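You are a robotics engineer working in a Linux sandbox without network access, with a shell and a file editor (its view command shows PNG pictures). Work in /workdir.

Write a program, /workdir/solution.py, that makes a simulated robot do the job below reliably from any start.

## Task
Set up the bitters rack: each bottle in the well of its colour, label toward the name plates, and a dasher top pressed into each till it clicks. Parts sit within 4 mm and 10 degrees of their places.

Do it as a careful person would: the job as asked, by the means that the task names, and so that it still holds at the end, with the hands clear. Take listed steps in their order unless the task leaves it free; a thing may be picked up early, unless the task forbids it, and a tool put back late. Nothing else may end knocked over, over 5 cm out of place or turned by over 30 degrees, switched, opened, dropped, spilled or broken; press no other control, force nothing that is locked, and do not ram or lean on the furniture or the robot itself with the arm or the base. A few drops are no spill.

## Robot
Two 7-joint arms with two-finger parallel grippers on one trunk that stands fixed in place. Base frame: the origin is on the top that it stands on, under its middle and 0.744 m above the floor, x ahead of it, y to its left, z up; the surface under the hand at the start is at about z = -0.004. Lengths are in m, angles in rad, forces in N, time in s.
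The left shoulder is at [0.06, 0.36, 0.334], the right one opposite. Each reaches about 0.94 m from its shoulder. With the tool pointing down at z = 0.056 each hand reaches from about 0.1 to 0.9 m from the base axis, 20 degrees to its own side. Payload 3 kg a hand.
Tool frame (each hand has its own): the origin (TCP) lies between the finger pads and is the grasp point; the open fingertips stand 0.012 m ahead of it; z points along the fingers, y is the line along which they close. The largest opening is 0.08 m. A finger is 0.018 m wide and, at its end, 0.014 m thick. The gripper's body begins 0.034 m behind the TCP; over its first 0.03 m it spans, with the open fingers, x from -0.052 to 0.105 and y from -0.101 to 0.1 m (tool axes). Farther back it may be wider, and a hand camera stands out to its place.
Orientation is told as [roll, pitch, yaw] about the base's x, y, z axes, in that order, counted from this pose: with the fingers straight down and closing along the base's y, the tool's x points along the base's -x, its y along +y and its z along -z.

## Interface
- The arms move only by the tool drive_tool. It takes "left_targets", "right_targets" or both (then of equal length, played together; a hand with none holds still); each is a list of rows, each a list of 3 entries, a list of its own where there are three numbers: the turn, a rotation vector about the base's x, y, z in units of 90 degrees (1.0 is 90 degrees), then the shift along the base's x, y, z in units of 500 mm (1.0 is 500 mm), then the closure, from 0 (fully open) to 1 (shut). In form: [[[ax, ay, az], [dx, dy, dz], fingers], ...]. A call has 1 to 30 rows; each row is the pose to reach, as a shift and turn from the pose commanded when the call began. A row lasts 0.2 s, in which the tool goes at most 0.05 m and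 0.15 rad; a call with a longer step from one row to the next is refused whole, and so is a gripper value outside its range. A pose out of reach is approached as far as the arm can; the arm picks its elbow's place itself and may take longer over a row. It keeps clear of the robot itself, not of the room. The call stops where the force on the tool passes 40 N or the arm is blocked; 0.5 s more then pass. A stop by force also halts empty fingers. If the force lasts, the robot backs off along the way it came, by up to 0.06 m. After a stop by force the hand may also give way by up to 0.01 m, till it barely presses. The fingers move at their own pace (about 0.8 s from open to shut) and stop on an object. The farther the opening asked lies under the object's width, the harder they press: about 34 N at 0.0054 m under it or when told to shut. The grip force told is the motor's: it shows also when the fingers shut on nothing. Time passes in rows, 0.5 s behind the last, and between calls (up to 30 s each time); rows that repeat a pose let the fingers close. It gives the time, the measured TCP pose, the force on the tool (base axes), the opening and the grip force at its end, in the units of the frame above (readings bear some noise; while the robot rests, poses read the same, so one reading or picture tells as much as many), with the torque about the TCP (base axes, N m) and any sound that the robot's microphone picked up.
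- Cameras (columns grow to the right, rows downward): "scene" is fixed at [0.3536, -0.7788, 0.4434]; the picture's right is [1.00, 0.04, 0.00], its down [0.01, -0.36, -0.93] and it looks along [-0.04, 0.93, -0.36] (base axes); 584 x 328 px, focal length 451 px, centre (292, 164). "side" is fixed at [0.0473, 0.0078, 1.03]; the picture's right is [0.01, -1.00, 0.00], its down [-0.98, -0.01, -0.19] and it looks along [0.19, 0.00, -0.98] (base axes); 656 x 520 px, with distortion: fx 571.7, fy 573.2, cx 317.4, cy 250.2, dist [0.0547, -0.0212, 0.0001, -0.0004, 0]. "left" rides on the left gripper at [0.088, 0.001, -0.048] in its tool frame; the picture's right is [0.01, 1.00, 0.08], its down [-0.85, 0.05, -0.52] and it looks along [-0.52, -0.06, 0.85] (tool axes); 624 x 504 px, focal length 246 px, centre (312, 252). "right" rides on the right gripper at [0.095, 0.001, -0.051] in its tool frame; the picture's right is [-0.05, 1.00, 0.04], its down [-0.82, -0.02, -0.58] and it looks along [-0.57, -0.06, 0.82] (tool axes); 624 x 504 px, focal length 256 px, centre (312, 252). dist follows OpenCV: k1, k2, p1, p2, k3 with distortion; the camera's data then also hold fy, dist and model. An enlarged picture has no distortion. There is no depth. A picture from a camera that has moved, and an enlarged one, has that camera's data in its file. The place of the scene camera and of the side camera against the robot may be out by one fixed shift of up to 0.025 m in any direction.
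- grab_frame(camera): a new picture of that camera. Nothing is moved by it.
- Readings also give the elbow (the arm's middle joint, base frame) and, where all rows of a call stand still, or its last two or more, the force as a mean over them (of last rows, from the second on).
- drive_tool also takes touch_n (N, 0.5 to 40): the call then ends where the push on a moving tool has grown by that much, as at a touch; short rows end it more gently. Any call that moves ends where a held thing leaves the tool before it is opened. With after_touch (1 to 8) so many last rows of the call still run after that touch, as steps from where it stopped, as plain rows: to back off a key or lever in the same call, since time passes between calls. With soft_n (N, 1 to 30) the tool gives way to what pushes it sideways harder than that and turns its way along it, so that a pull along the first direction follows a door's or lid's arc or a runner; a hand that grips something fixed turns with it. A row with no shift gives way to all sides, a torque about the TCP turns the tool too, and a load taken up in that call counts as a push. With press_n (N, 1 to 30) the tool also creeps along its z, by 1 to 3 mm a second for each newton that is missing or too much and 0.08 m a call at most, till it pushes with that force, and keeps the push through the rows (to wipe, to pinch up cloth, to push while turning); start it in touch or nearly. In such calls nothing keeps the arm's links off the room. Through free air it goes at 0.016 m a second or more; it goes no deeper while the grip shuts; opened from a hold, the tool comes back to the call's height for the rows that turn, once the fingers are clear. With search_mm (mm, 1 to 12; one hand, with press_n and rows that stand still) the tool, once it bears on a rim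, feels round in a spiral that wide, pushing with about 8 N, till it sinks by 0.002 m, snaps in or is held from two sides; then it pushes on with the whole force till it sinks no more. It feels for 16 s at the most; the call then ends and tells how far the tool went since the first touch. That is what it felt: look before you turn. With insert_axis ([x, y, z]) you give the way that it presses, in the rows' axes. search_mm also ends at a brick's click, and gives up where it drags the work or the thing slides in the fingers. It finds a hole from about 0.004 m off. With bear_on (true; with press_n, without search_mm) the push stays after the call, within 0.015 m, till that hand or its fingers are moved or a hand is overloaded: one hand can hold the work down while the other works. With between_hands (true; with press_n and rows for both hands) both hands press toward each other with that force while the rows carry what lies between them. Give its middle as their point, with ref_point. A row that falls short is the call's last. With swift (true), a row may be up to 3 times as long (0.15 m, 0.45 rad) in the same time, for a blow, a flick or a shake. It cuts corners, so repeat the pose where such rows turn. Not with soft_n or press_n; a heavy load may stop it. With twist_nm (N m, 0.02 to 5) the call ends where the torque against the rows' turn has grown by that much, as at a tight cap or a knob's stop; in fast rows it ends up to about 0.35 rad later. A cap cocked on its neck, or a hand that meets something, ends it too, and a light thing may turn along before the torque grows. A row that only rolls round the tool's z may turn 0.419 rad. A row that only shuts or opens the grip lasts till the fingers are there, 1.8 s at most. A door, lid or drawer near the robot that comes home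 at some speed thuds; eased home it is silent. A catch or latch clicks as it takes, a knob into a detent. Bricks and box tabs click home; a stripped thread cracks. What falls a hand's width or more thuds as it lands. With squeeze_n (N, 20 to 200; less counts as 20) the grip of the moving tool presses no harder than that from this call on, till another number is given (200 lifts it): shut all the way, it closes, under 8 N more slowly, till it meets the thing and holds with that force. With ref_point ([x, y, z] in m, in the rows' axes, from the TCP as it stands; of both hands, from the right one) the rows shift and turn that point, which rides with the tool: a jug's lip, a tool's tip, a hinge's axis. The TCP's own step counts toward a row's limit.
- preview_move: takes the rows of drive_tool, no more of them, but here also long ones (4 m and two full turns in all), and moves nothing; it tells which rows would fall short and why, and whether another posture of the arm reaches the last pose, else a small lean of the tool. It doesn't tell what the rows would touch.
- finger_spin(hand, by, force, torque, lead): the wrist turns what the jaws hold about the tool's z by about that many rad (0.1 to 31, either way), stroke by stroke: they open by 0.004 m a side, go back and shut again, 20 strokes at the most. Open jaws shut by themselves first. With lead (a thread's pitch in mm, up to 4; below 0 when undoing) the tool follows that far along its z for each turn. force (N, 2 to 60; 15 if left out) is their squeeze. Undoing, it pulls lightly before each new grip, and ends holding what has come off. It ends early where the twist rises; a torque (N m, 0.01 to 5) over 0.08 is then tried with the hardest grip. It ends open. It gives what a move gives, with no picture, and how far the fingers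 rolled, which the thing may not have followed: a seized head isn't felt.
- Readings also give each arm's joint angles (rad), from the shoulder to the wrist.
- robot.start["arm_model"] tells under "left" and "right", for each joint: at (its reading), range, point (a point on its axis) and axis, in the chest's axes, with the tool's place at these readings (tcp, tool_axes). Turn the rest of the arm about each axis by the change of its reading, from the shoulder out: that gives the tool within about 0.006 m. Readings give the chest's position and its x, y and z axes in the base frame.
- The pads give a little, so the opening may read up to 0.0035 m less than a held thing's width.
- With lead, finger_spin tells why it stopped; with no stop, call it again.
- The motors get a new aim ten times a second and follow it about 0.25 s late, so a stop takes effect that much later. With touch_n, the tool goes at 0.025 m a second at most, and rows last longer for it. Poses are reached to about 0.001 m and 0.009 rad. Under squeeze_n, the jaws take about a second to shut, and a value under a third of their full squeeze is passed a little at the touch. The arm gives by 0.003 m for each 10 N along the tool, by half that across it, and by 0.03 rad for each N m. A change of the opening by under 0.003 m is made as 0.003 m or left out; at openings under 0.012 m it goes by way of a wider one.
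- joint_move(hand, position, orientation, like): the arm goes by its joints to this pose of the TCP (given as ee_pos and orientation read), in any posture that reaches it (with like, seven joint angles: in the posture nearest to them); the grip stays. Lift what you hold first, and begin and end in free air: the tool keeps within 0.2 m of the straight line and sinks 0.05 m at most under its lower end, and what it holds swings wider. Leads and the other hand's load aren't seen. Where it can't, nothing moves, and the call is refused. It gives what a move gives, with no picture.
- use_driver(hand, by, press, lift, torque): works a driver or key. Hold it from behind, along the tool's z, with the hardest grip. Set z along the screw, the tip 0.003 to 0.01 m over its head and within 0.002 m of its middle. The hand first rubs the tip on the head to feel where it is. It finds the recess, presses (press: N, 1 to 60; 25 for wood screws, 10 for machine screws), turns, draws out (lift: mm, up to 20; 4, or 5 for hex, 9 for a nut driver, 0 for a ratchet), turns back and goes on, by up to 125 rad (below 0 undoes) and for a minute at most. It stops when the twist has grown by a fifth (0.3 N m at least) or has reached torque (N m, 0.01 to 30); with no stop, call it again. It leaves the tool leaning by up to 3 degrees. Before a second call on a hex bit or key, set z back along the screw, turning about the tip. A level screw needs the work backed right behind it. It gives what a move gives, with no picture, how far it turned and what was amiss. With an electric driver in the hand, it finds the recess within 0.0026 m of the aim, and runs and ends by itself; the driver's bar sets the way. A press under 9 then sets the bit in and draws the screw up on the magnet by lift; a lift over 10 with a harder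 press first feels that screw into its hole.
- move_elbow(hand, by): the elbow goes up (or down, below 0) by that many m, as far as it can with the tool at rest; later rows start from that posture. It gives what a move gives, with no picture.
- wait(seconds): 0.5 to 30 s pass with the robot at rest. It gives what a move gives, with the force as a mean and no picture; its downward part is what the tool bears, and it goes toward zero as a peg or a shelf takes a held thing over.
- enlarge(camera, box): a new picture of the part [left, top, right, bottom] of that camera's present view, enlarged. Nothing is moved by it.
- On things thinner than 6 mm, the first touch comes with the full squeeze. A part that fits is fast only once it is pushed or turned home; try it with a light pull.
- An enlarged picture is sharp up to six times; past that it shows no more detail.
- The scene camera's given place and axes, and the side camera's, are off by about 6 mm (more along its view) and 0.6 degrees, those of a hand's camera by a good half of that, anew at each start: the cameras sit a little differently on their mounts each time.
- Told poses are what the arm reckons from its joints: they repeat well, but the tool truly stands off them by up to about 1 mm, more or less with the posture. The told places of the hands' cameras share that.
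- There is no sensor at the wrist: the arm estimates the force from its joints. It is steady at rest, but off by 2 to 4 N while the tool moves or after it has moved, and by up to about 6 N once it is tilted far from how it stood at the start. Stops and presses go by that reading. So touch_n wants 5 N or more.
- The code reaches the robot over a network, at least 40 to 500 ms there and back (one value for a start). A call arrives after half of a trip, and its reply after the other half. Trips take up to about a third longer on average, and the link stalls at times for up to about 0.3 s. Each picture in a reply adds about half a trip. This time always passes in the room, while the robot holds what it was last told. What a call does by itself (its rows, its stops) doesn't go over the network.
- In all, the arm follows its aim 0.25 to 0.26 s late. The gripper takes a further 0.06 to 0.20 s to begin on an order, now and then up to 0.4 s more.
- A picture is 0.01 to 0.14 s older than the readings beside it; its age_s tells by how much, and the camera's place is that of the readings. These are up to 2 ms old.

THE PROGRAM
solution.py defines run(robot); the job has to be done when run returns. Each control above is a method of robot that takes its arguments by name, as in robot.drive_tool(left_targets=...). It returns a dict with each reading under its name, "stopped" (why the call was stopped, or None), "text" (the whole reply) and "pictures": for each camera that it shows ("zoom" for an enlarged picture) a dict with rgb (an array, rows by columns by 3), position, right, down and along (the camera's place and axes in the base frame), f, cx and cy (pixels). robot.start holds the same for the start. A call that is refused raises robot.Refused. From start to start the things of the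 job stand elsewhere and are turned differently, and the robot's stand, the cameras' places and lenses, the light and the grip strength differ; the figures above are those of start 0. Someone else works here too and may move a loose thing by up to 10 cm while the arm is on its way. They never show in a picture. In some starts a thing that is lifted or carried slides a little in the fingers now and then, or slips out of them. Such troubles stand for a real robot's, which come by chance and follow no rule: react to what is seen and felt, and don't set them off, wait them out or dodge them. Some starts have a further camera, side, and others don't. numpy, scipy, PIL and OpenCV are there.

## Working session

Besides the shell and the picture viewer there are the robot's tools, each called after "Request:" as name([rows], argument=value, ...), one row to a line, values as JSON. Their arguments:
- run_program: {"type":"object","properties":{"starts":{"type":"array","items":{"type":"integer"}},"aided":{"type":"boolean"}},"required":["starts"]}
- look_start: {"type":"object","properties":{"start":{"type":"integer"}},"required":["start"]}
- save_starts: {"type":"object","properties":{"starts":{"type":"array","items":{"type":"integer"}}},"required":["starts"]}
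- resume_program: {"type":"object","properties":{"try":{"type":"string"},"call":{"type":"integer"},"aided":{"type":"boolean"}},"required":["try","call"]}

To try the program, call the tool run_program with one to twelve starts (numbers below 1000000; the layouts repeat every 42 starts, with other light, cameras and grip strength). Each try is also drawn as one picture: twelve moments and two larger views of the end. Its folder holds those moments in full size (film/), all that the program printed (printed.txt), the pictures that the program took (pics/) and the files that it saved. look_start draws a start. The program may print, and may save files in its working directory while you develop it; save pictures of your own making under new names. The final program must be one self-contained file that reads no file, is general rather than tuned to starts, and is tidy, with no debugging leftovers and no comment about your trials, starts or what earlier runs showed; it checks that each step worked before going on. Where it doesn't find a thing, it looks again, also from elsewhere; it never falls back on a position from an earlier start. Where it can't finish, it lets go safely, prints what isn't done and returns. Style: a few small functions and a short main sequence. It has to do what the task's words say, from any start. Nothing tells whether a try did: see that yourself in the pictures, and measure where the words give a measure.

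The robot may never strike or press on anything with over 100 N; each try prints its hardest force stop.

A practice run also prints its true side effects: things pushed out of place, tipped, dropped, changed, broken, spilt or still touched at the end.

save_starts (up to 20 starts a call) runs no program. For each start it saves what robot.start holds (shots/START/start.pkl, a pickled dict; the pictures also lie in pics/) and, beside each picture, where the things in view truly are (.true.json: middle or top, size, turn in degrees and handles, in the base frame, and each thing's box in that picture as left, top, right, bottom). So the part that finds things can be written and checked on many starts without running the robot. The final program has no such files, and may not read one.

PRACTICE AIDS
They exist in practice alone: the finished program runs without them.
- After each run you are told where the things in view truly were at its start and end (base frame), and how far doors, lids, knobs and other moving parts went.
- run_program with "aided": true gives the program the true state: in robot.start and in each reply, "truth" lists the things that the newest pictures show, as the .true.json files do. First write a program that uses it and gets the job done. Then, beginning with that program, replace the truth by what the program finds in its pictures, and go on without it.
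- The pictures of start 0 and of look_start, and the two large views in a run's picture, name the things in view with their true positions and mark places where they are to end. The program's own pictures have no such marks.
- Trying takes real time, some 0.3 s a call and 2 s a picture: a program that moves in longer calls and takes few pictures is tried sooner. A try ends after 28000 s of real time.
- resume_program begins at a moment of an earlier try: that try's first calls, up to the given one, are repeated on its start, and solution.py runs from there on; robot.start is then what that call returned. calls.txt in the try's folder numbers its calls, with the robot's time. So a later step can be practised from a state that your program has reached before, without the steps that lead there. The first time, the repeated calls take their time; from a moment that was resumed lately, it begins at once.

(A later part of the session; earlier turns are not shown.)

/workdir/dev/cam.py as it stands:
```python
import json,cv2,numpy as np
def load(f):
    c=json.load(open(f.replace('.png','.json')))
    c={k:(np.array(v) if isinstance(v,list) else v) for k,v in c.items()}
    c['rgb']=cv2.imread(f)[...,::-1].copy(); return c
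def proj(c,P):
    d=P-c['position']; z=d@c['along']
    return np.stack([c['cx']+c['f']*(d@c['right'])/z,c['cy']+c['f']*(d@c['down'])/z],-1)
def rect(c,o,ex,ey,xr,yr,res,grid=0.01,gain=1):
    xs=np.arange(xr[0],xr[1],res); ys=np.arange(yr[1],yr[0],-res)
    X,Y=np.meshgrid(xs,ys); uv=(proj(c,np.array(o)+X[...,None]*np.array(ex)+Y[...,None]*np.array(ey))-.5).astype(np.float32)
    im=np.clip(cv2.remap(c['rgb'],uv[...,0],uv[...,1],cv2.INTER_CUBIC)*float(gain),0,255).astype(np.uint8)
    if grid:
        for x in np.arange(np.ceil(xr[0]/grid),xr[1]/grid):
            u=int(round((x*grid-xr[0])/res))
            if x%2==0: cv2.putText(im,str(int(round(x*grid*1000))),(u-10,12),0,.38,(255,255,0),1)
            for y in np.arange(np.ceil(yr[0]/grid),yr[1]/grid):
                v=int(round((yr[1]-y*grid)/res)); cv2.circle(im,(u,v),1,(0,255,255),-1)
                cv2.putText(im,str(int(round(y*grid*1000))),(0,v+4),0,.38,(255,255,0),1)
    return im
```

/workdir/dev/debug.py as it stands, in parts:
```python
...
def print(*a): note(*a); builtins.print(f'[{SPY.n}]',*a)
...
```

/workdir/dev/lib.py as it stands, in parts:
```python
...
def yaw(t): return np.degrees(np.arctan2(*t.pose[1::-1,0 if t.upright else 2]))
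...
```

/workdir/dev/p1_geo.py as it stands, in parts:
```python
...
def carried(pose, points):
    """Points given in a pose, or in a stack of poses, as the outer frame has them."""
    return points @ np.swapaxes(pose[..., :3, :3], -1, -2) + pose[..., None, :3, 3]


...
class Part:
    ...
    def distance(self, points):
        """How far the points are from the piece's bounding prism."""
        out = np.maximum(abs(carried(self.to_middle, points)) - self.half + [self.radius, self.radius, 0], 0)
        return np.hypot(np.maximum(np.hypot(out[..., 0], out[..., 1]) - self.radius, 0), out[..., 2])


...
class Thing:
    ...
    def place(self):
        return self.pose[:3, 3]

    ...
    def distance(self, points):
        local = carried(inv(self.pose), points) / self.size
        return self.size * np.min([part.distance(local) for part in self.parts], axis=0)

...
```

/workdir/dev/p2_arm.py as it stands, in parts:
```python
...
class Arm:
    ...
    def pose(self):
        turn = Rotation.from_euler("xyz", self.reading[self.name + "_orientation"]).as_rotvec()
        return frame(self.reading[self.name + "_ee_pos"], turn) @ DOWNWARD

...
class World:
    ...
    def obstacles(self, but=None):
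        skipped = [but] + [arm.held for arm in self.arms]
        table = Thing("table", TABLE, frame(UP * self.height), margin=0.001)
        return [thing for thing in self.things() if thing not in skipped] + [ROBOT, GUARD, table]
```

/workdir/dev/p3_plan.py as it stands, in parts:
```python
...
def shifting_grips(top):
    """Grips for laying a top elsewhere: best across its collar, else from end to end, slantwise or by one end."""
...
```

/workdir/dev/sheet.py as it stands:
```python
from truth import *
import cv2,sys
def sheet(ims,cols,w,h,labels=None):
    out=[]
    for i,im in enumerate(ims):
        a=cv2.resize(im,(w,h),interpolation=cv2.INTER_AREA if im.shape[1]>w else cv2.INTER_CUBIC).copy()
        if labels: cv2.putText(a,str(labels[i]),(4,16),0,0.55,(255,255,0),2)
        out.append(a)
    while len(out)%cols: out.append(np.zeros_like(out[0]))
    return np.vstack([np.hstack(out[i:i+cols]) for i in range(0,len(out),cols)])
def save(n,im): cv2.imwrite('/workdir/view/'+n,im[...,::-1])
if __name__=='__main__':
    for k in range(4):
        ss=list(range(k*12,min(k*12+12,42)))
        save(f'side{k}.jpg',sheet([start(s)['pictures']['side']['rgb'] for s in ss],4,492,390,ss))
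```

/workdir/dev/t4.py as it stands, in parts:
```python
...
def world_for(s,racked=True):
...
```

```bash
cd /workdir/dev; cat p4_see.py
```

```text
# ---------------------------------------------------------------- searching the table

LOOKOUTS = (((0.2, 0.12, 0.42), (0.12, 0.08, 0)), ((0.44, 0.15, 0.46), (0.42, 0.1, 0)), ((0.32, 0.5, 0.52), (0.3, 0.3, 0)))
CELL = 0.004
CELLS = np.stack(np.meshgrid(np.arange(-0.2, 0.9, CELL), np.arange(-0.8, 0.8, CELL), 0, indexing="ij"), -1)[:, :, 0]
WITHIN_REACH = (CELLS @ ROOM[:, :3].T < ROOM[:, 3] - 0.04).all(axis=2)


def balance(view):
    """Takes the light's colour and strength out of a wide view, going by the table, and hides the robot in it."""
    view.hide([view.hand, ROBOT])
    pixels = view.project(CELLS[WITHIN_REACH][::7])
    columns, rows = np.int32(pixels[np.isfinite(view.sample(pixels[None])[0, :, 0])]).T
    gain = np.divide(TABLE_TOP, np.median(view.rgb[rows, columns], axis=0))
    view.tones = tones(cv2.GaussianBlur(view.rgb * gain, (0, 0), 0.6))
    return view.hide([view.hand, ROBOT])


def likeness(seen, colour, tolerance=0.14):
    """From 1 where the tones are those of the colour, in light or shade, down to 0."""
    shade = np.maximum(abs(seen[..., 2] - tones(colour)[2]) - 0.35, 0)
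    return np.nan_to_num(np.exp(-(unlike(seen, colour) / tolerance) ** 2 - (shade / 0.35) ** 2))


def evidence(world, views, height, *colours):
    """For each cell, the views that show one of the colours at that height, less those that show bare table there."""
    total = 0
    for view in views:
        seen = view.sample(view.project(CELLS + UP * (world.height + height * world.size)))
        bare = likeness(seen, TABLE_TOP, 0.1)
        total = total + (np.max([likeness(seen, colour) for colour in colours], axis=0) - 0.7 * bare if colours else bare)
    return total


def best_match(world, clues, turns=(0,), allowed=WITHIN_REACH):
    """The score and pose that best lay each clue's points (x, y) on its map."""
    best = (-np.inf, None)
    for turn in turns:
        score = 0
        for chart, points in clues:
            shifts = np.int32((points * world.size @ spin(UP, turn)[:2, :2].T / CELL).round())
            score = score + sum(np.roll(chart, -shift, (0, 1)) for shift in shifts) / len(shifts)
        cell = np.unravel_index(np.where(allowed, score, -np.inf).argmax(), allowed.shape)
        if score[cell] > best[0]:
            best = score[cell], frame(CELLS[cell] + UP * world.height) @ spin(UP, turn)
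    return best


def find_rack(world, views):
    """The rack, and the flavours of its name plates from end to end."""
    plates = np.array([part.points.mean(axis=0) + grid((-0.018, 0, 0.018), (-0.006, 0.006), [0]) for part in PLATES])
    clues = [(evidence(world, views, 0.038, *INKS.values()), plates.reshape(-1, 3)[:, :2]),
             (evidence(world, views, 0.038, DARK_WOOD), grid(np.linspace(-0.165, 0.165, 10), (-0.012, 0.04)))]
    score, pose = best_match(world, clues, range(0, 360, 3))
    if score < 1.5:
        raise Setback("the rack is not in sight")
    seen = np.array([view.sample(view.project(carried(pose, plates * world.size))) for view in views])
    order = linear_sum_assignment(np.transpose([-likeness(seen, INKS[key], 0.25).sum(axis=(0, 2)) for key in FLAVOURS]))[1]
    flavours = [FLAVOURS[k] for k in order]
    looks = [Look(part, INKS[flavour], shine=0.3) for part, flavour in zip(PLATES, flavours)]
    SC['rack'] = score
    return Thing("rack", RACK, pose, world.size, looks=looks), flavours


def find_leaflet(world, views):
    across = np.linspace(-0.2, 0.2, 9)
    clues = [(evidence(world, views, height, PAPER), grid(across, [height * 0.625])) for height in (0.007, 0.12, 0.25)]
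    clues += [(evidence(world, views, 0), grid(across, [-0.01])), (evidence(world, views, 0.03), grid((-0.235, 0.235), [0.02]))]
    score, pose = best_match(world, clues, range(-140, -39, 2), CELLS[..., 0] > 0.3)
    SC['leaflet'] = score
    return Thing("leaflet", LEAFLET, pose, 1.03, 0.012)


def find_block(world, views):
    along, bare, options = np.linspace(-0.097, 0.097, 12), evidence(world, views, 0), []
    for shape, height, half in ((BLOCK, 0.016, 0.015), (BLOCK_ON_EDGE, 0.042, 0.004)):
        clues = [(evidence(world, views, height, PALE_WOOD), grid(along, (-half, half))),
                 (0.3 * bare, grid(along[::2], (-0.05, 0.05)))]
        options.append((*best_match(world, clues, range(0, 180, 3)), shape))
    score, pose, shape = max(options, key=lambda option: option[0])
    SC['block'] = [option[0] for option in options]
    return Thing("block", shape, pose, world.size, 0.005)


def find_bottle(world, views, flavour):
    """The bottle of that flavour: standing, lying on a face or an edge, or, if it is nowhere on the table, in its well."""
    charts = [evidence(world, views, height, np.multiply(LIQUIDS[flavour], light))
              for height, light in ((0.025, 0.75), (0.05, 0.85), (0.072, 1))]
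    core = grid((-0.012, 0, 0.012), (-0.012, 0, 0.012))
    standing, foot = best_match(world, [(chart / 3, core) for chart in charts])
    fallen, middle = best_match(world, [(charts[0] / 1.2, core * [2.2, 1])], range(0, 180, 10))
    SC[flavour] = [standing, fallen]
    poses = [foot @ spin(UP, turn) for turn in (0, 30, 60)]
    poses += [middle @ spin(UP, turn) @ lying(np.array([-0.036, 0, height]) * world.size, 0) @ spin(UP, roll)
              for turn in (-20, 20, 160, 200, 180, 0) for height, roll in ((0.02, 0), (0.0253, 45))]
    poses = [world.well(flavour)] if max(standing, fallen) < 0.7 else poses if standing > fallen else poses[::-1]
    guesses = [pose for pose in poses[1:] if norm((pose - poses[0])[:2] @ [0, 0, 0.036, 1]) < 0.05]
    return replace(bottle_at(flavour, poses[0], world.size), margin=0.012, guesses=guesses)


def find_tops(world, views):
    """Small brass things with no brass around them. A top rests on its collar, or on that and its cork."""
    ring = 0.03 * np.array([spin(UP, turn)[:2, 0] for turn in range(0, 360, 45)])
    brass = evidence(world, views, COLLAR_RADIUS, BRASS)
    clues = [(brass, grid((-0.004, 0, 0.004), (-0.004, 0, 0.004))), (-2 * np.maximum(brass, 0), ring)]
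    tops, allowed = [], WITHIN_REACH.copy()
    SC['tops'] = []
    while len(tops) < 8:
        score, pose = best_match(world, clues, allowed=allowed)
        SC['tops'].append(score)
        if score < 0.4:
            break
        poses = [lying(pose[:3, 3] + UP * height * world.size, heading) @ spin(Y, lift)
                 for height, lift in ((COLLAR_RADIUS, 0), (0.013, 28)) for heading in np.arange(8) * np.pi / 4]
        tops.append(replace(top_at(poses[0], world.size), guesses=poses[1:]))
        allowed &= norm(CELLS - pose[:3, 3], axis=2) > 0.028
    return tops


def chart_table(world, views):
    """Finds all things roughly in the wide views, hiding each as it is found."""
    def explained(thing):
        for view in views:
            view.hide([thing], 0.005)
        return thing

    rack, flavours = find_rack(world, [balance(view) for view in views])
    if not world.rack or not world.rack.same_place(rack):
        world.rack, world.flavours = rack, flavours
    world.follow_rack()
    for thing in (world.rack, *world.tops.values(), *map(world.bottles.get, world.racked)):
        explained(thing)
    world.fixtures = [explained(find_leaflet(world, views)), explained(find_block(world, views))]
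    for flavour in FLAVOURS[::-1]:
        if flavour not in world.racked:
            world.bottles[flavour] = explained(find_bottle(world, views, flavour))
    world.loose_tops = find_tops(world, views)


def survey(world):
    """Looks over the whole table with both hands, each time from a little elsewhere."""
    views, first = [], not world.rack
    for arm, (eye, target) in product(world.arms, np.array(LOOKOUTS)):
        eyes = eye + RNG.uniform(-0.04, 0.04, (4, 3)) * (not first)
        goals = np.array([lookout(arm, each * [1, arm.side, 1], target * [1, arm.side, 1], Y) for each in eyes])
        travel(world, arm, best_posture(world, [arm], goals, goals)[1])
        views.append(wide_view(arm))
    chart_table(world, views)
    if not world.arms[0].mount_error.any():
        close = [rack_view(world, arm, *angles) for arm in world.arms[::-1] for angles in RACK_ANGLES]
        calibrate(world, [view.hide(world.bottles.values(), 0.008) for view in close + [balance(view) for view in views]])
        chart_table(world, views)


# ---------------------------------------------------------------- looking closely

RACK_ANGLES = (180, 5, 0), (90, 33, 80), (-90, 33, -80), (180, 42, -150)


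def rack_view(world, arm, azimuth, lean, heading):
    """A view of the name plates from about that side, with the camera turned about so."""
    target, swerves = world.rack.point([0, -0.02, 0.038]), np.array([-50, -25, 0, 25, 50])
    eyes = dome(target, 0.29, arm.side * azimuth + swerves, [lean, lean / 2])
    aim_camera(world, [arm], world.rack, target, eyes, grid(abs(swerves) / 40, [0, 1.5]).sum(axis=1), arm.side * heading)
    return view_of(world, arm, world.rack)


def look_at(world, thing, lean, costs=0.0):
    """A view of the thing from the best of twelve sides."""
    target = thing.extent().mean(axis=0)
    eyes = dome(target, 0.27, range(0, 360, 30), [lean, lean / 2 + 12])
    costs = np.repeat(costs + RNG.uniform(0, 1, 12), 2) + [0, 1.5] * 12
    return view_of(world, aim_camera(world, world.arms, thing, target, eyes, costs), thing)


def examine(world, thing, costs=0.0):
    """Measures a thing from close by, if need be from a second side, and returns the view. What is not there is forgotten."""
    for lean in (42, 25) if thing.upright else (5, 20):
        view = look_at(world, thing, lean, costs)
        if locate(view, thing, thing.guesses) > CONVINCING + 0.1:
            thing.known, thing.guesses, thing.margin = True, (), Thing.margin
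            return view
    false_alarm = thing in world.loose_tops and thing.guesses
    world.forget(thing)
    if not false_alarm:
        raise Setback(f"the {thing.name} is not where it seemed to be")


def find_label(world, bottle, weights=(1, 1, 1, 1)):
    """Looks at the bottle's faces till its label is seen, and turns its pose to match; tells whether it was."""
    sides, weights = dome(0, 1, range(0, 360, 30), [90]), np.array(weights, float)
    for _ in range(np.count_nonzero(weights) + 1):
        faces = np.array([-(bottle.pose @ spin(UP, turn))[:3, 1] for turn in range(0, 360, 90)])
        gains = 20 * np.clip(sides @ faces.T - 0.35, 0, 0.35) @ weights
        inks = label_ink(examine(world, bottle, -gains * bottle.known), bottle)
        if not bottle.upright:
            break
        if np.nan_to_num(inks).max() > 0.1:
            bottle.pose = bottle.pose @ spin(UP, 90 * np.nanargmax(inks))
            return True
        weights[np.isfinite(inks)] = 0
    return False


def recheck(world, arm, thing, spread=ON_TABLE):
    """Measures the thing from where the hand is, if it can be seen from there."""
    if locate(view_of(world, arm, thing), thing, spread=spread) <= CONVINCING:
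        thing.known = False
        raise Setback(f"the {thing.name} is not where it was")


def check_hold(arm, others=()):
    """Measures how the upright held thing sits in the fingers; returns the view, which shows the other points too."""
    load, across = arm.load(), arm.pose[:3, 1]
    view = close_view(arm, np.vstack([load.extent(), *others]))
    view.hide([view.hand] * (load.parts is BOTTLE), 0)
    axes = pose_with(arm.pose[:3, 3], np.cross(across, load.pose[:3, 2]), across, load.pose[:3, 2])
    if not locate(view, load, (), HELD, axes) > 0.5:
        swings = [axes @ spin(Y, turn) @ inv(axes) @ arm.load().pose for turn in (-14, -7, 7, 14)]
        if not locate(view, load, swings, SLID, axes) > CONVINCING:
            raise Setback(f"the {load.name} is askew in the fingers")
    arm.held.pose = inv(arm.pose) @ load.pose
    return view


SC = {}
```

```bash
cd /workdir/dev; cat p5_job.py; cat debug.py; cat t4.py; cat lib.py
```

```text
# ---------------------------------------------------------------- handling

def fetch(world, pick):
    """Carries out a pick, looking at the thing once more from right above it."""
    arm, thing = pick.arm, pick.thing
    arm.grip(pick.opening)
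    travel(world, arm, pick.posture)
    recheck(world, arm, thing)
    hover, grip = thing.pose @ pick.hover, thing.pose @ pick.grip
    if norm((hover - arm.aim)[:3, 3]) > 0.008 or norm(turn_between(hover, arm.aim)) > 0.2:
        raise Setback(f"the {thing.name} has moved")
    reached = arm.drive(hover) and arm.drive(grip, step=0.005, touch_n=8)
    if reached:
        arm.grip(0.0)
    if not reached or arm.width < 0.003:
        arm.barred.append(pick.posture)
        arm.grip(pick.opening)
        arm.drive(hover)
        raise Setback(f"the fingers did not get round the {thing.name}")
    arm.held, arm.origin, thing.pose = thing, (pick.posture, hover, grip), inv(arm.pose) @ thing.pose
    arm.drive(hover)
    return arm


def bring_over(world, arm, places, costs=0.0):
    """Carries the held thing to just above the best of the places; returns which that is."""
    goals = np.array(places) @ inv(arm.held.pose)
    _, posture, choice = best_posture(world, [arm], goals, raised(goals, HOVER), costs, arm.width + 0.012)
    travel(world, arm, posture)
    return choice


def lower(arm, place, depth=0.0):
    """Lowers the held thing onto its place, or into a hole that deep, feeling for the hole if it meets the rim."""
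    goal = place @ inv(arm.held.pose)
    arm.drive(raised(goal, depth + 0.008), touch_n=12)
    arm.drive(raised(goal, -0.002), step=0.003, touch_n=7)
    if depth and (arm.pose - goal)[2, 3] > depth / 2:
        arm.trace([arm.aim] * 3, press_n=8, search_mm=4, insert_axis=[0, 0, -1])
    if (arm.pose - goal)[2, 3] > max(depth / 2, 0.005):
        arm.barred.append(arm.joints)
        raise Setback(f"the {arm.held.name} did not go down all the way")


def let_go(arm, hover=None):
    thing, arm.held = arm.held, None
    thing.pose = arm.pose @ thing.pose
    arm.grip(arm.width + 0.012)
    arm.drive(raised(arm.aim, HOVER) if hover is None else hover)


def set_aside(world, pick):
    """Moves a thing to the best of its pick's places on the table; tells whether there was a pick."""
    if pick:
        arm = fetch(world, pick)
        spot = pick.places[bring_over(world, arm, pick.places, pick.place_costs)]
        lower(arm, spot)
        let_go(arm, raised(arm.aim, 1.5 * HOVER))
        pick.thing.pose, pick.thing.known = spot, False
    return bool(pick)


def rack_bottle(world, arm, flavour):
    """Stands the held bottle in its well, and looks whether it sits there with its label toward the plate."""
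    bottle = arm.held
    bring_over(world, arm, [world.well(flavour)])
    recheck(world, arm, world.rack, NUDGED)
    check_hold(arm)
    lower(arm, world.well(flavour), WELL_DEPTH)
    let_go(arm)
    world.racked.add(flavour)
    bottle.pose = world.well(flavour)
    find_label(world, bottle, (1, 0, 0, 0))
    if bottle.same_place(replace(bottle, pose=world.well(flavour))):
        world.follow_rack()
    else:
        world.forget(bottle)


def set_top(world, arm):
    """Stands the held top in the neck of a bottle that has none."""
    top, (flavours, places, costs) = arm.held, seats(world)
    choice = bring_over(world, arm, places, costs)
    flavour, seat = flavours[choice], places[choice]
    bottle = world.bottles[flavour]
    arm.drive(raised(seat @ inv(top.pose), 0.025))
    view = check_hold(arm, [bottle.point(BAND.points)])
    band = replace(bottle, looks=bottle.looks[-1:])
    if not locate(view, band, spread=NUDGED, axes=view.told) > CONVINCING:
        bottle.known = False
        raise Setback(f"the {bottle.name} is not where it was")
    seat, arm.snapped = frame(band.place - bottle.place) @ seat, False
    lower(arm, seat, CORK_DEPTH)
    let_go(arm)
    world.loose_tops.remove(top)
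    world.tops[flavour], top.pose, top.looks = top, seat, top.looks[1:]
    if arm.snapped:
        world.clicked.add(flavour)
    recheck(world, arm, top, NUDGED)


def press_top(world, flavour):
    """Pushes a top home with the shut fingertips, and listens for its click."""
    def over_spout(turn):
        return frame(top.point(UP * SPOUT_TIP) + UP * 0.02) @ spin(UP, turn) @ DOWNWARD

    top, turns = world.tops[flavour], range(0, 360, 30)
    goals = np.array([over_spout(turn) for turn in turns])
    arm, posture, choice = best_posture(world, world.arms, goals, raised(goals, 0.03), opening=0.0)
    arm.grip(0.0)
    travel(world, arm, posture)
    recheck(world, arm, top, NUDGED)
    start, arm.snapped = over_spout(turns[choice]), False
    arm.drive(start)
    arm.drive(raised(start, -0.028), step=0.001, touch_n=32)
    if not arm.reading["stopped"]:
        world.forget(top)
    arm.drive(raised(start, 0.03))
    if not arm.snapped:
        raise Setback(f"no click from the top of the {flavour} bottle")
    world.clicked.add(flavour)
    recheck(world, arm, top, NUDGED)


# ---------------------------------------------------------------- the job

def hemmed_in(world, top):
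    """Whether racking the bottles would make this top hard to reach."""
    if world.rack.distance(top.place[None])[0] > 0.09:
        return False
    now, later = (plan_pick(state, top, shifting_grips(top)) for state in (world, filled(world)))
    return now and (not later or later.cost > max(now.cost + 1.5, 7))


def plan_shift(world, top):
    """A pick that lays the top where it is handy for setting, or None."""
    spots, costs = handy_spots(world, top)
    return plan_pick(world, top, shifting_grips(top), spots, costs) if len(spots) else None


def move_bottle(world, flavour):
    """Racks the bottle or, if it has fallen or its label is hidden, takes it to a free place; tells whether it could."""
    bottle = world.bottles[flavour]
    if find_label(world, bottle) and (pick := plan_pick(world, bottle, [neck_grips(bottle)], [world.well(flavour)])):
        rack_bottle(world, fetch(world, pick), flavour)
        return True
    places, grips = free_places(world, bottle, 0.06), neck_grips(bottle) if bottle.upright else body_grips(bottle)
    as_it_is = frame(-bottle.point(UP * 0.05) * [1, 1, 0] - UP * world.height) @ bottle.pose
    return set_aside(world, plan_pick(world, bottle, [grips], places) or plan_pick(world, bottle, [grips], places @ as_it_is))


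def next_bottle(world):
    """Moves one of the bottles, or first a top that they would hem in; tells whether it could."""
    return (set_aside(world, cheapest(plan_shift(world, top) for top in world.loose_tops if hemmed_in(world, top)))
            or any(move_bottle(world, flavour) for flavour in world.flavours if flavour not in world.racked))


def next_top(world):
    """Sets a top into a bottle or, if that is easier, first lays one more handily; tells whether it could."""
    if not world.untopped:
        return False
    _, places, costs = seats(world)
    pick = best = cheapest(plan_pick(world, top, [setting_grips(top)], places, costs) for top in world.loose_tops)
    if not pick or pick.cost > 11:
        best = cheapest([pick] + [plan_shift(world, top) for top in world.loose_tops])
    if not pick or best is not pick:
        return set_aside(world, best)
    set_top(world, fetch(world, pick))
    return True


def next_press(world):
    waiting = [flavour for flavour in world.flavours if flavour in world.tops and flavour not in world.clicked]
    if waiting:
        press_top(world, waiting[0])
    return bool(waiting)


def advance(world):
    """Does the next step of the job."""
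    for thing in (world.rack, *map(world.bottles.get, world.racked), *world.tops.values(), *world.loose_tops):
        if not thing.known:
            examine(world, thing)
    if len(world.racked) < len(FLAVOURS):
        if not next_bottle(world):
            raise Setback("no grip reaches the remaining bottles")
    elif not (next_top(world) or next_press(world)):
        raise Setback("no further top is in sight and within reach")


def rise(world):
    """Takes the hands up and back from where they start."""
    for arm in world.arms:
        arm.drive(raised(arm.aim, 0.42 - arm.aim[2, 3]), step=0.025)
        arm.drive(frame([0.46, 0.36 * arm.side, 0.42]) @ DOWNWARD, step=0.025)
        eye, target = np.multiply(LOOKOUTS[-1], [1, arm.side, 1])
        arm.rest = arm.solve(lookout(arm, eye, target, Y)[None], np.array([[-0.5, -0.3, 0, 2, 0, 1.8, -0.5]]))[0][0]


def stand_back(world):
    """Lifts the hands off the work, returns what they hold to where it came from, and takes them to their rest."""
    for arm in sorted(world.arms, key=lambda each: each.aim[2, 3]):
        if arm.aim[2, 3] < 0.25:
            arm.drive(raised(arm.aim, HOVER), touch_n=12)
        if arm.held:
            posture, hover, grip = arm.origin
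            travel(world, arm, posture)
            arm.drive(hover)
            arm.drive(grip, step=0.005, touch_n=7)
            let_go(arm, hover)
        travel(world, arm, arm.rest)


def report(world):
    for flavour in FLAVOURS:
        if flavour not in world.racked:
            print(f"Not done: the {flavour} bottle is not in its well.")
        if flavour not in world.clicked:
            print(f"Not done: the {flavour} bottle has no top clicked in.")


def attempt(world, *steps):
    """Takes the steps; tells whether all went as planned."""
    try:
        for step in steps:
            step(world)
    except (Setback, world.arms[0].robot.Refused) as trouble:
        print(f"Setback: {trouble}.")
        return False
    return True


def run(robot):
    unseen = Thing("unseen", [slab(200, 900, 0, 290)], frame(X * 0.62))
    world, unsure = World([Arm(robot, "left"), Arm(robot, "right")], [unseen]), 1
    rise(world)
    for _ in range(60):
        steps = (stand_back, survey, advance) if unsure else (advance,)
        unsure = 0 if attempt(world, *steps) else unsure + 1
        if len(world.clicked) == len(FLAVOURS) or unsure > 7:
            break
    any(attempt(world, stand_back) for _ in range(3))
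    report(world)


import pickle,time,sys,builtins
LOG=[];EV=[];_run=run;W=[None]
def note(*a): EV.append(f'[{SPY.n}] '+' '.join(map(str,a)))
def print(*a): note(*a); builtins.print(f'[{SPY.n}]',*a)
class Spy:
    def __init__(s,r): s.r=r; s.start=r.start; s.Refused=r.Refused; s.S=dict(r.start); s.n=0
    def __getattr__(s,n):
        def call(**k):
            if s.n>1100: raise SystemExit
            try: r=getattr(s.r,n)(**k)
            except s.r.Refused as e:
                note('REFUSED',n,e,np.round(k.get('like',0),2),s.S.get(k.get('hand','')+'_joint angles')); raise
            s.n+=1
            if r['pictures']:
                h=k['camera']; f=sys._getframe(1); st=[]; th=None
                while f: st.append(f.f_code.co_name); th=th or f.f_locals.get('load') or f.f_locals.get('thing'); f=f.f_back
                kind=th.name.split()[-1] if th else ''
                tag='calib' if 'rack_view' in st else 'survey' if 'survey' in st else 'held_'+kind if 'check_hold' in st else ('re_' if 'fetch' in st else 'press_' if 'press_top' in st else 'put_')+kind if 'recheck' in st else kind
                LOG.append(dict(tag=tag,arm=h,truth=r.get('truth'),call=s.n,reading={a:b for a,b in s.S.items() if a.startswith(h)},guess=th and th.pose,name=th and th.name,fits=[]))
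            elif n!='preview_move':
                s.S.update(r); h=k.get('hand') or ('left' if 'left_targets' in k else 'right')
                ex={a[-20:]:b for a,b in r.items() if not a.startswith(('stopped','text','time','truth','pictures','chest','left_','right_','left joints','right joints','stops so'))}
                st=r['stopped'][:90] if r['stopped'] and 'as much as was asked' not in r['stopped'] else ''
                if n=='joint_move' and abs(np.array(k['like'])-r[h+'_joint angles']).max()>.3: ex['posture']=(np.round(k['like'],2).tolist(),r[h+'_joint angles'])
                if ex or st: note('!',n,h,st,ex)
            return r
        return call
def _wrap(name,fmt,pre=lambda a:None):
    f=globals()[name]
    def g(*a,**k):
        p=pre(a); r=f(*a,**k); t=fmt(a,r,p)
        if t: note(name,t)
        return r
    globals()[name]=g
_wrap('fetch',lambda a,r,p:f'{a[1].thing.name[:6]} {r.name[0]} c{a[1].cost:.1f} w{r.width*1000:.1f} tilt {np.degrees(np.arccos(-r.pose[2,2])):.0f}',lambda a:note('plan',a[1].thing.name,a[1].thing.place.round(3),a[1].arm.name,a[1].posture.round(2)))
_wrap('lower',lambda a,r,p:((a[0].load().place-a[1][:3,3])*1000).round(1).tolist())
_wrap('press_top',lambda a,r,p:a[1])
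_wrap('chart_table',lambda a,r,p:{k:np.round(np.float64(v),1).tolist() for k,v in SC.items()})
_wrap('calibrate',lambda a,r,p:[(x.mount_error*1000).ravel().round(1).tolist() for x in a[0].arms]+[a[0].rack.place.round(4),round(a[0].size,4)])
def _fit(a,r,p):
    LOG[-1]['fits'].append((a[1].name,p,a[1].pose,r))
    return f"{LOG[-1]['tag']} {a[1].name} {r:.2f} {((a[1].pose-p)[:3,3]*1000).round(1)} {np.degrees(turn_between(p,a[1].pose)).round(1)}"
_wrap('locate',_fit,lambda a:a[1].pose)
def run(robot):
    global SPY
    SPY=Spy(robot); t=time.time(); np.set_printoptions(suppress=True,linewidth=200)
    try: _run(SPY)
    finally:
        pickle.dump(LOG,open('log.pkl','wb')); open('events.txt','w').write('\n'.join(EV)+'\n'); print('real %.0f cpu %.0f'%(time.time()-t,time.process_time()))
from lib import *
def world_for(s,racked=True):
    w=blank(); T=layout(s); u=[u for u in T if 'rack' in u['name']][0]; sz=u['size'][0]/.35; h=u['foot_top_z'][0]
    at=lambda u:frame([*u['centre'][:2],h],UP*np.radians(u['yaw']))
    w.rack=Thing('rack',RACK,at(u),sz)
    for a in w.arms:
        eye,target=np.multiply(LOOKOUTS[-1],[1,a.side,1]); a.rest=a.solve(lookout(a,eye,target,Y)[None],np.array([[-0.5,-0.3,0,2,0,1.8,-0.5]]))[0][0]; a.reading=dict(a.reading); a.reading[a.name+'_joint angles']=a.rest
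    for u in T:
        if 'bottle' in u['name']: w.bottles[u['name'].split()[0]]=from_t(u,sz)
        if 'top' in u['name']: w.loose_tops.append(from_t(u,sz))
        if 'leaf' in u['name']: w.fixtures.append(Thing('leaflet',LEAFLET,at(u)@frame(-Y*.1),1.03,.012))
        if 'block' in u['name']: w.fixtures.append(Thing('block',BLOCK if u['centre'][2]-h<.012 else BLOCK_ON_EDGE,at(u),sz,.005))
    if racked: w.racked=set(FLAVOURS); w.follow_rack()
    return w
def desc(w,p):
    if not p: return '--'
    P=p.thing.pose@p.grip; p.arm.reading[p.arm.name+'_width']=p.opening
    try: n=len(route(w,p.arm,p.posture))
    except Setback: n='NOWAY'; p.arm.barred=[]
    return '%s c%.0f t%.0f o%.0f r%s'%(p.arm.name[0],p.cost,np.degrees(np.arccos(min(1,-P[2,2]))),norm((P[:3,3]-p.thing.place)[:2])*1000,n)
if __name__=='__main__':
  for s,c in ((9,(.08,-.014)),(12,(.121,-.248)),(8,(.125,-.241)),(13,(.164,-.424)),(21,(.024,-.213)),(23,(.098,-.242)),(24,(.098,-.462)),(33,(.158,-.259)))[int(sys.argv[1])::2]:
    w=world_for(s); t=min(w.loose_tops,key=lambda t:norm(t.place[:2]-c)); w.loose_tops=[t]; P=t.pose; o=[]; t0=time.time()
    for k in (0,45,90,135):
        t.pose=P@spin(X,k); o.append(desc(w,plan_pick(w,t,shifting_grips(t))))
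    print(s,o,'%.0fs'%(time.time()-t0))
import sys,time,os
for f in ('p1_geo','p2_arm','p3_plan','p4_look','p4_see','p5_job'): exec(compile(open(f'/workdir/dev/{f}.py').read(),f'/workdir/dev/{f}.py','exec'))
from truth import layout,start
from runlog import log,runs,load
from sheet import sheet,save
np.set_printoptions(precision=2,suppress=True,linewidth=200)
def blank(s=0):
    class R: pass
    R.start=start(s); return World([Arm(R,'left'),Arm(R,'right')],[])
def mkview(w,l):
    a=w.arms[l['arm']=='right']; a.reading=l['reading']; return View(a,load(l['file']))
def yaw(t): return np.degrees(np.arctan2(*t.pose[1::-1,0 if t.upright else 2]))
def centre(t): return t.point(UP*(.052 if t.parts is BOTTLE else 0)+Y*(.1 if t.parts is LEAFLET else 0))
def err(t,T,mod=360):
    c=[u for u in T if t.name.split()[0] in u['name']]
    if not c: return np.full(3,np.nan)
    u=min(c,key=lambda u:norm(u['centre']-centre(t))); return np.r_[(centre(t)-u['centre'])[:2]*1000,(yaw(t)-u['yaw']+mod/2)%mod-mod/2]
def draw(view,things,edges=True):
    im=view.rgb.copy(); im[np.isnan(view.tones[...,0])]//=2
    for t in things:
        for p in [k.part for k in t.looks] or t.parts[:1]:
            cv2.polylines(im,[np.int32(cv2.convexHull(np.float32(view.project(t.point(p.points))))*8)],True,(0,255,255),1,cv2.LINE_AA,3)
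        if edges and t.looks:
            e=find_edges(view,t,.0025)
            for p,k in zip(e[2],e[3]): cv2.circle(im,tuple(np.int32(p.round()).tolist()),2,(255,255,255) if k>.5 else (0,0,0),-1)
    return im
import pickle
def calibrated(r,fresh=False):
    L=log(r); w=blank(); f=r+'/cal.pkl'
    if os.path.exists(f) and not fresh:
        P,s,E=pickle.load(open(f,'rb')); w.rack=Thing('rack',RACK,P,s,looks=[Look(p,INKS[k],.3) for p,k in zip(PLATES,FLAVOURS)])
        for a,e in zip(w.arms,E): a.mount_error=e
        return w,L
    V=[mkview(w,l) for l in [l for l in L if l['tag']=='survey'][:6]]; chart_table(w,V); C=[mkview(w,l) for l in L if l['tag']=='calib']
    for v in V: balance(v)
    for v in V+C: v.hide([v.hand]).hide(w.bottles.values(),.008)
    calibrate(w,V+C); pickle.dump((w.rack.pose,w.size,[a.mount_error for a in w.arms]),open(f,'wb')); return w,L
def from_t(t,s):
    c=np.array(t['centre']); y=np.radians(t['yaw'])
    if t['name']=='dasher top': return top_at(lying(c,y) if t['tilt']>60 else frame(c),s)
    return bottle_at(t['name'].split()[0],frame(c-UP*.052*s,UP*y),s)
def picture(v,P): return cv2.remap(v.rgb,np.float32(v.project(P)),None,cv2.INTER_LINEAR)
def central(v,T,name,near=None):
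    c=[t for t in T if name in t['name']]
    if near is not None: 
        c=[t for t in c if norm(t['centre']-near)<.04]; return min(c,key=lambda t:norm(t['centre']-near)) if c else None
    return min(c,key=lambda t:norm(v.project(np.array([t['centre']]))[0]-np.array(v.rgb.shape[1::-1])/2)) if c else None
def cases(pat,tags,most=4):
    """yield (run,world,log entry,view,truth) ; at most `most` views per thing and place"""
    for r in sum((runs(p+'*') for p in pat.split(',')),[]):
        w,L=calibrated(r); n={}
        for l in L:
            if l['tag'] not in tags.split(',') or not l['truth']: continue
            b='bottle' in l['name']; u=central(None,l['truth'],l['name'].split()[0] if b else 'dasher top',l['guess'][:3]@[0,0,.052*b,1])
            if u is None: continue
            k=(l['tag'],u['name'],tuple(np.round(u['centre'],2))); n[k]=n.get(k,0)+1
            if n[k]>most: continue
            v=mkview(w,l); t=from_t(u,w.size); eye=v.told[None,:3,3]
            others=[from_t(o,w.size) for o in l['truth'] if o is not u and ('bottle' in o['name'] or 'top' in o['name'])]
            v.others=[o for o in others if o.distance(eye)<t.distance(eye)]
            yield r,w,l,v,u
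```

```bash
cd /workdir/dev; cat truth.py runlog.py sheet.py probe.py ev.sh; ls ..; ls ../runs 2>/dev/null | tail -20; ls ../shots/12 ../shots/12/pics
```

```text
import json,glob,pickle,numpy as np
def truth(s):
    T=[]
    for f in sorted(glob.glob(f'/workdir/shots/{s}/pics/*.true.json')):
        for t in json.load(open(f))['things']:
            if not any(u['name']==t['name'] and u.get('centre')==t.get('centre') for u in T): T.append(t)
    return T
def start(s): return pickle.load(open(f'/workdir/shots/{s}/start.pkl','rb'))
import os
def layout(s):
    T=[]
    for k in range(s%42,400,42):
        if os.path.exists(f'/workdir/shots/{k}'):
            for t in truth(k):
                if not any(u['name']==t['name'] and np.linalg.norm(np.array(u['centre'])-t['centre'])<0.015 for u in T): T.append(t)
    return T
import pickle,glob,os,sys
from cam import *
def runs(pat='*'): return sorted(d for d in glob.glob(f'/workdir/runs/{pat}') if os.path.exists(d+'/log.pkl'))
def log(d):
    L=pickle.load(open(d+'/log.pkl','rb'))
    fs=sorted((f for f in glob.glob(d+'/pics/*.png') if not os.path.basename(f).startswith('000_')),key=lambda f:int(os.path.basename(f).split('_')[0]))
    for l,f in zip(L,fs): l['file']=f
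    return [l for l in L if 'file' in l]
if __name__=='__main__':
    from sheet import sheet,save
    pat,tags,cols,w=sys.argv[1],sys.argv[2].split(','),int(sys.argv[3]),int(sys.argv[4]); sl=eval('np.s_[%s]'%(sys.argv[5] if len(sys.argv)>5 else ':'))
    L=[l for d in runs(pat+'*') for l in log(d) if l['tag'] in tags or tags==['all']][sl]
    save('a.jpg',sheet([load(l['file'])['rgb'] for l in L],cols,w,w*504//624,[l['file'].split('/')[3][:3]+'/'+os.path.basename(l['file'])[:3]+' '+l['tag'] for l in L]))
from truth import *
import cv2,sys
def sheet(ims,cols,w,h,labels=None):
    out=[]
    for i,im in enumerate(ims):
        a=cv2.resize(im,(w,h),interpolation=cv2.INTER_AREA if im.shape[1]>w else cv2.INTER_CUBIC).copy()
        if labels: cv2.putText(a,str(labels[i]),(4,16),0,0.55,(255,255,0),2)
        out.append(a)
    while len(out)%cols: out.append(np.zeros_like(out[0]))
    return np.vstack([np.hstack(out[i:i+cols]) for i in range(0,len(out),cols)])
def save(n,im): cv2.imwrite('/workdir/view/'+n,im[...,::-1])
if __name__=='__main__':
    for k in range(4):
        ss=list(range(k*12,min(k*12+12,42)))
        save(f'side{k}.jpg',sheet([start(s)['pictures']['side']['rgb'] for s in ss],4,492,390,ss))
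import re,pickle
def run(robot):
    unseen = Thing("unseen", [slab(200, 900, 0, 290)], frame(X * 0.78))
    world = World([Arm(robot, "left"), Arm(robot, "right")],[unseen,Thing("u",[slab(900,900,0,110)],np.eye(4))])
    rise(world); A,B=world.arms
    def pv(arm,f,vals):
        poses=[f(v) for v in vals]
        rows=[[(turn_between(arm.aim,p)/(np.pi/2)).tolist(),(2*(p-arm.aim)[:3,3]).tolist(),arm.closure] for p in poses]
        t=robot.preview_move(**{arm.name+'_targets':rows})['text']; m=re.search(r'\(row (\d+): (.*?); short by ([\d.]+)',t)
        if not m: return 'ok'
        return '%.0f%s'%((vals[int(m[1])-1]+float(m[3]))*1000,'' if "robot's body" in m[2] else '?'+m[2][-12:])
    def go(arm,P):
        P=np.array([frame([dx,0,dz])@P for dx in (0,.05,.1) for dz in (0,.05,.1)])
        travel(world,arm,best_posture(world,[arm],P,P)[1]); arm.grip(0.0); print(arm.joints)
    def part(f):
        try: f()
        except Setback as e: print(e)
    def plate():
        R=spin(Y,35)@spin(UP,180)@DOWNWARD
        go(A,frame([.15,-.18,.22])@spin(UP,70)@R)
        print('plate y',[(y,pv(A,lambda z:frame([.13,y,z])@spin(UP,90)@R,[.06,.03,.02,.015,.01,.005,0,-.01])) for y in (-.28,-.26,-.255,-.25,-.245,-.24,-.235,-.23)])
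        print('plate x',[(x,pv(A,lambda z:frame([x,-.28,z])@spin(UP,90)@R,[.06,.03,.02,.015,.01,.005,0,-.01])) for x in (.15,.16,.165,.17,.175,.18,.19)])
        R=spin(Y,55)@spin(UP,180)@DOWNWARD
        for az in (45,70,90):
            print('base',az,[(z,pv(A,lambda r:frame([.06,-.36,z])@spin(UP,az)@frame(X*r)@R,np.arange(.16,.02,-.01))) for z in (.025,.05,.08,.12,.16,.2,.25)])
    def post():
        R=spin(Y,55)@spin(UP,180)@DOWNWARD
        go(A,frame([.15,.1,.22])@spin(UP,30)@R)
        for az in (0,30):
            print('post',az,[(z,pv(A,lambda r:frame([0,0,z])@spin(UP,az)@frame(X*r)@R,np.arange(.14,-.04,-.01))) for z in (.0,.02,.04,.06,.08,.1,.12,.14,.17,.2)])
        for turn in (180,90):
            R=spin(Y,15)@spin(UP,turn)@DOWNWARD
            go(A,frame([.2,0,.2])@R)
            print('hand',turn,[(z,pv(A,lambda r:frame([r,0,z])@R,np.arange(.2,-.04,-.01))) for z in (.0,.02,.04,.06,.08,.1,.12,.14,.17,.2)])
    part(plate); part(post)
awk -F'[][]' -v a=$3 -v b=$4 '$2>=a && $2<=b' /workdir/runs/0$1_start$2/events.txt | grep -v "${5:-chart_table\|locate top top}" | cut -c1-210
dev
pics
runs
shots
solution.py
start0
view
012_start0
012_start1
012_start2
012_start3
013_start3
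014_start3
015_start0
015_start1
015_start10
015_start11
015_start12
015_start2
015_start4
015_start5
015_start6
015_start7
015_start8
015_start9
016_start9
017_start9
../shots/12:
pics
start.pkl

../shots/12/pics:
000_left.json
000_left.png
000_left.true.json
000_right.json
000_right.png
000_right.true.json
000_scene.json
000_scene.png
000_scene.true.json
000_side.json
000_side.png
000_side.true.json
```

```bash
cd /workdir/dev; cat > t5.py <<'E'
from t4 import *
def why(w,t):
    out=[]
    for arm in w.arms:
      for g in shifting_grips(t):
        hand=arm.hand(g.opening); P=t.pose@g.poses; C=carried(P,hand[:,:3]); H=carried(t.pose@g.hovers,hand[:,:3])
        obs=w.obstacles(but=t)
        G=np.array([np.minimum(o.distance(C),o.distance(H))-hand[:,3]-o.margin for o in obs])  # obs,grip,sphere
        m=G.min(axis=(0,2))
        for k in np.argsort(-m)[:2]:
            o,sph=np.unravel_index(G[:,k].argmin(),G[:,k].shape)
            out.append((m[k],arm.name,obs[o].name,hand[sph]*1000,np.degrees(np.arccos(-P[k][2,2])).round(),P[k][:3,2].round(2),P[k][:3,1].round(2),((P[k][:3,3]-t.place)*1000).round()))
    for o in sorted(out,key=lambda o:-o[0])[:3]: print('   %.1f'%(o[0]*1000),*o[1:])
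for s,c in ((9,(.08,-.014)),(12,(.121,-.248)),(13,(.164,-.424)),(23,(.098,-.242)),(24,(.098,-.462))):
    w=world_for(s); t=min(w.loose_tops,key=lambda t:norm(t.place[:2]-c)); w.loose_tops=[t]
    print(s,t.place,yaw(t),'r to base',norm(t.place[:2]-[.06,-.36]),np.degrees(np.arctan2(*(t.place[:2]-[.06,-.36])[::-1]))); why(w,t)
E
OMP_NUM_THREADS=1 python3 t5.py
```

```text
9 [ 0.08 -0.01  0.  ] -129.0 r to base 0.3465775526487542 86.69178646612797
   -5.4 left robot [-41.   0. -58.  16.] 15.0 [-0.26 -0.03 -0.97] [ 0.1  -0.99  0.  ] [16.  2.  6.]
   -5.4 right robot [-41.   0. -58.  16.] 15.0 [-0.26 -0.03 -0.97] [ 0.1  -0.99  0.  ] [16.  2.  6.]
   -5.7 left robot [-41.   0. -58.  16.] 15.0 [-0.24 -0.09 -0.97] [ 0.36 -0.93  0.  ] [15.  6.  6.]
12 [ 0.12 -0.25  0.01] 26.0 r to base 0.12753430910935298 61.42539500990087
   -3.2 left guard [-41.   0. -58.  16.] 15.0 [-0.23 -0.11 -0.97] [ 0.44 -0.9   0.  ] [16.  8.  6.]
   -3.2 right guard [-41.   0. -58.  16.] 15.0 [-0.23 -0.11 -0.97] [ 0.44 -0.9   0.  ] [16.  8.  6.]
   -4.1 left guard [-41.   0. -58.  16.] 15.0 [-0.2  -0.17 -0.97] [ 0.66 -0.75  0.  ] [13. 11.  6.]
13 [ 0.16 -0.42  0.01] -115.0 r to base 0.12211470017979 -31.6075022462489
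   -8.7 left guard [-41.   0. -58.  16.] 15.0 [-0.09  0.24 -0.97] [-0.94 -0.34  0.  ] [  6. -16.   6.]
   -8.7 right guard [-41.   0. -58.  16.] 15.0 [-0.09  0.24 -0.97] [-0.94 -0.34  0.  ] [  6. -16.   6.]
   -13.1 left guard [ 94.67   2.99 -59.11  24.  ] 45.0 [-0.06  0.7  -0.71] [ 1.    0.09 -0.  ] [  1. -17.   7.]
23 [ 0.1  -0.24  0.01] -37.0 r to base 0.12396773773849389 72.14968169778317
   -7.9 left guard [-41.   0. -58.  16.] 15.0 [ 0.04 -0.26 -0.97] [0.99 0.14 0.  ] [-2. 17.  6.]
   -7.9 right guard [-41.   0. -58.  16.] 15.0 [ 0.04 -0.26 -0.97] [0.99 0.14 0.  ] [-2. 17.  6.]
   -8.2 left guard [-14. -84. -41.   7.] 15.0 [ 0.1  -0.24 -0.97] [0.92 0.39 0.  ] [-7. 16.  6.]
24 [ 0.1  -0.46  0.  ] 132.0 r to base 0.10884851859350227 -69.56717132060132
   -19.0 left guard [-41.   0. -58.  16.] 15.0 [-0.17  0.19 -0.97] [-0.74 -0.67 -0.  ] [0. 0. 6.]
   -19.0 left guard [-41.   0. -58.  16.] 15.0 [-0.17  0.19 -0.97] [-0.74 -0.67 -0.  ] [ 11. -13.   6.]
   -19.0 left guard [-41.   0. -58.  16.] 15.0 [-0.05  0.25 -0.97] [-0.98 -0.21  0.  ] [0. 0. 6.]
```

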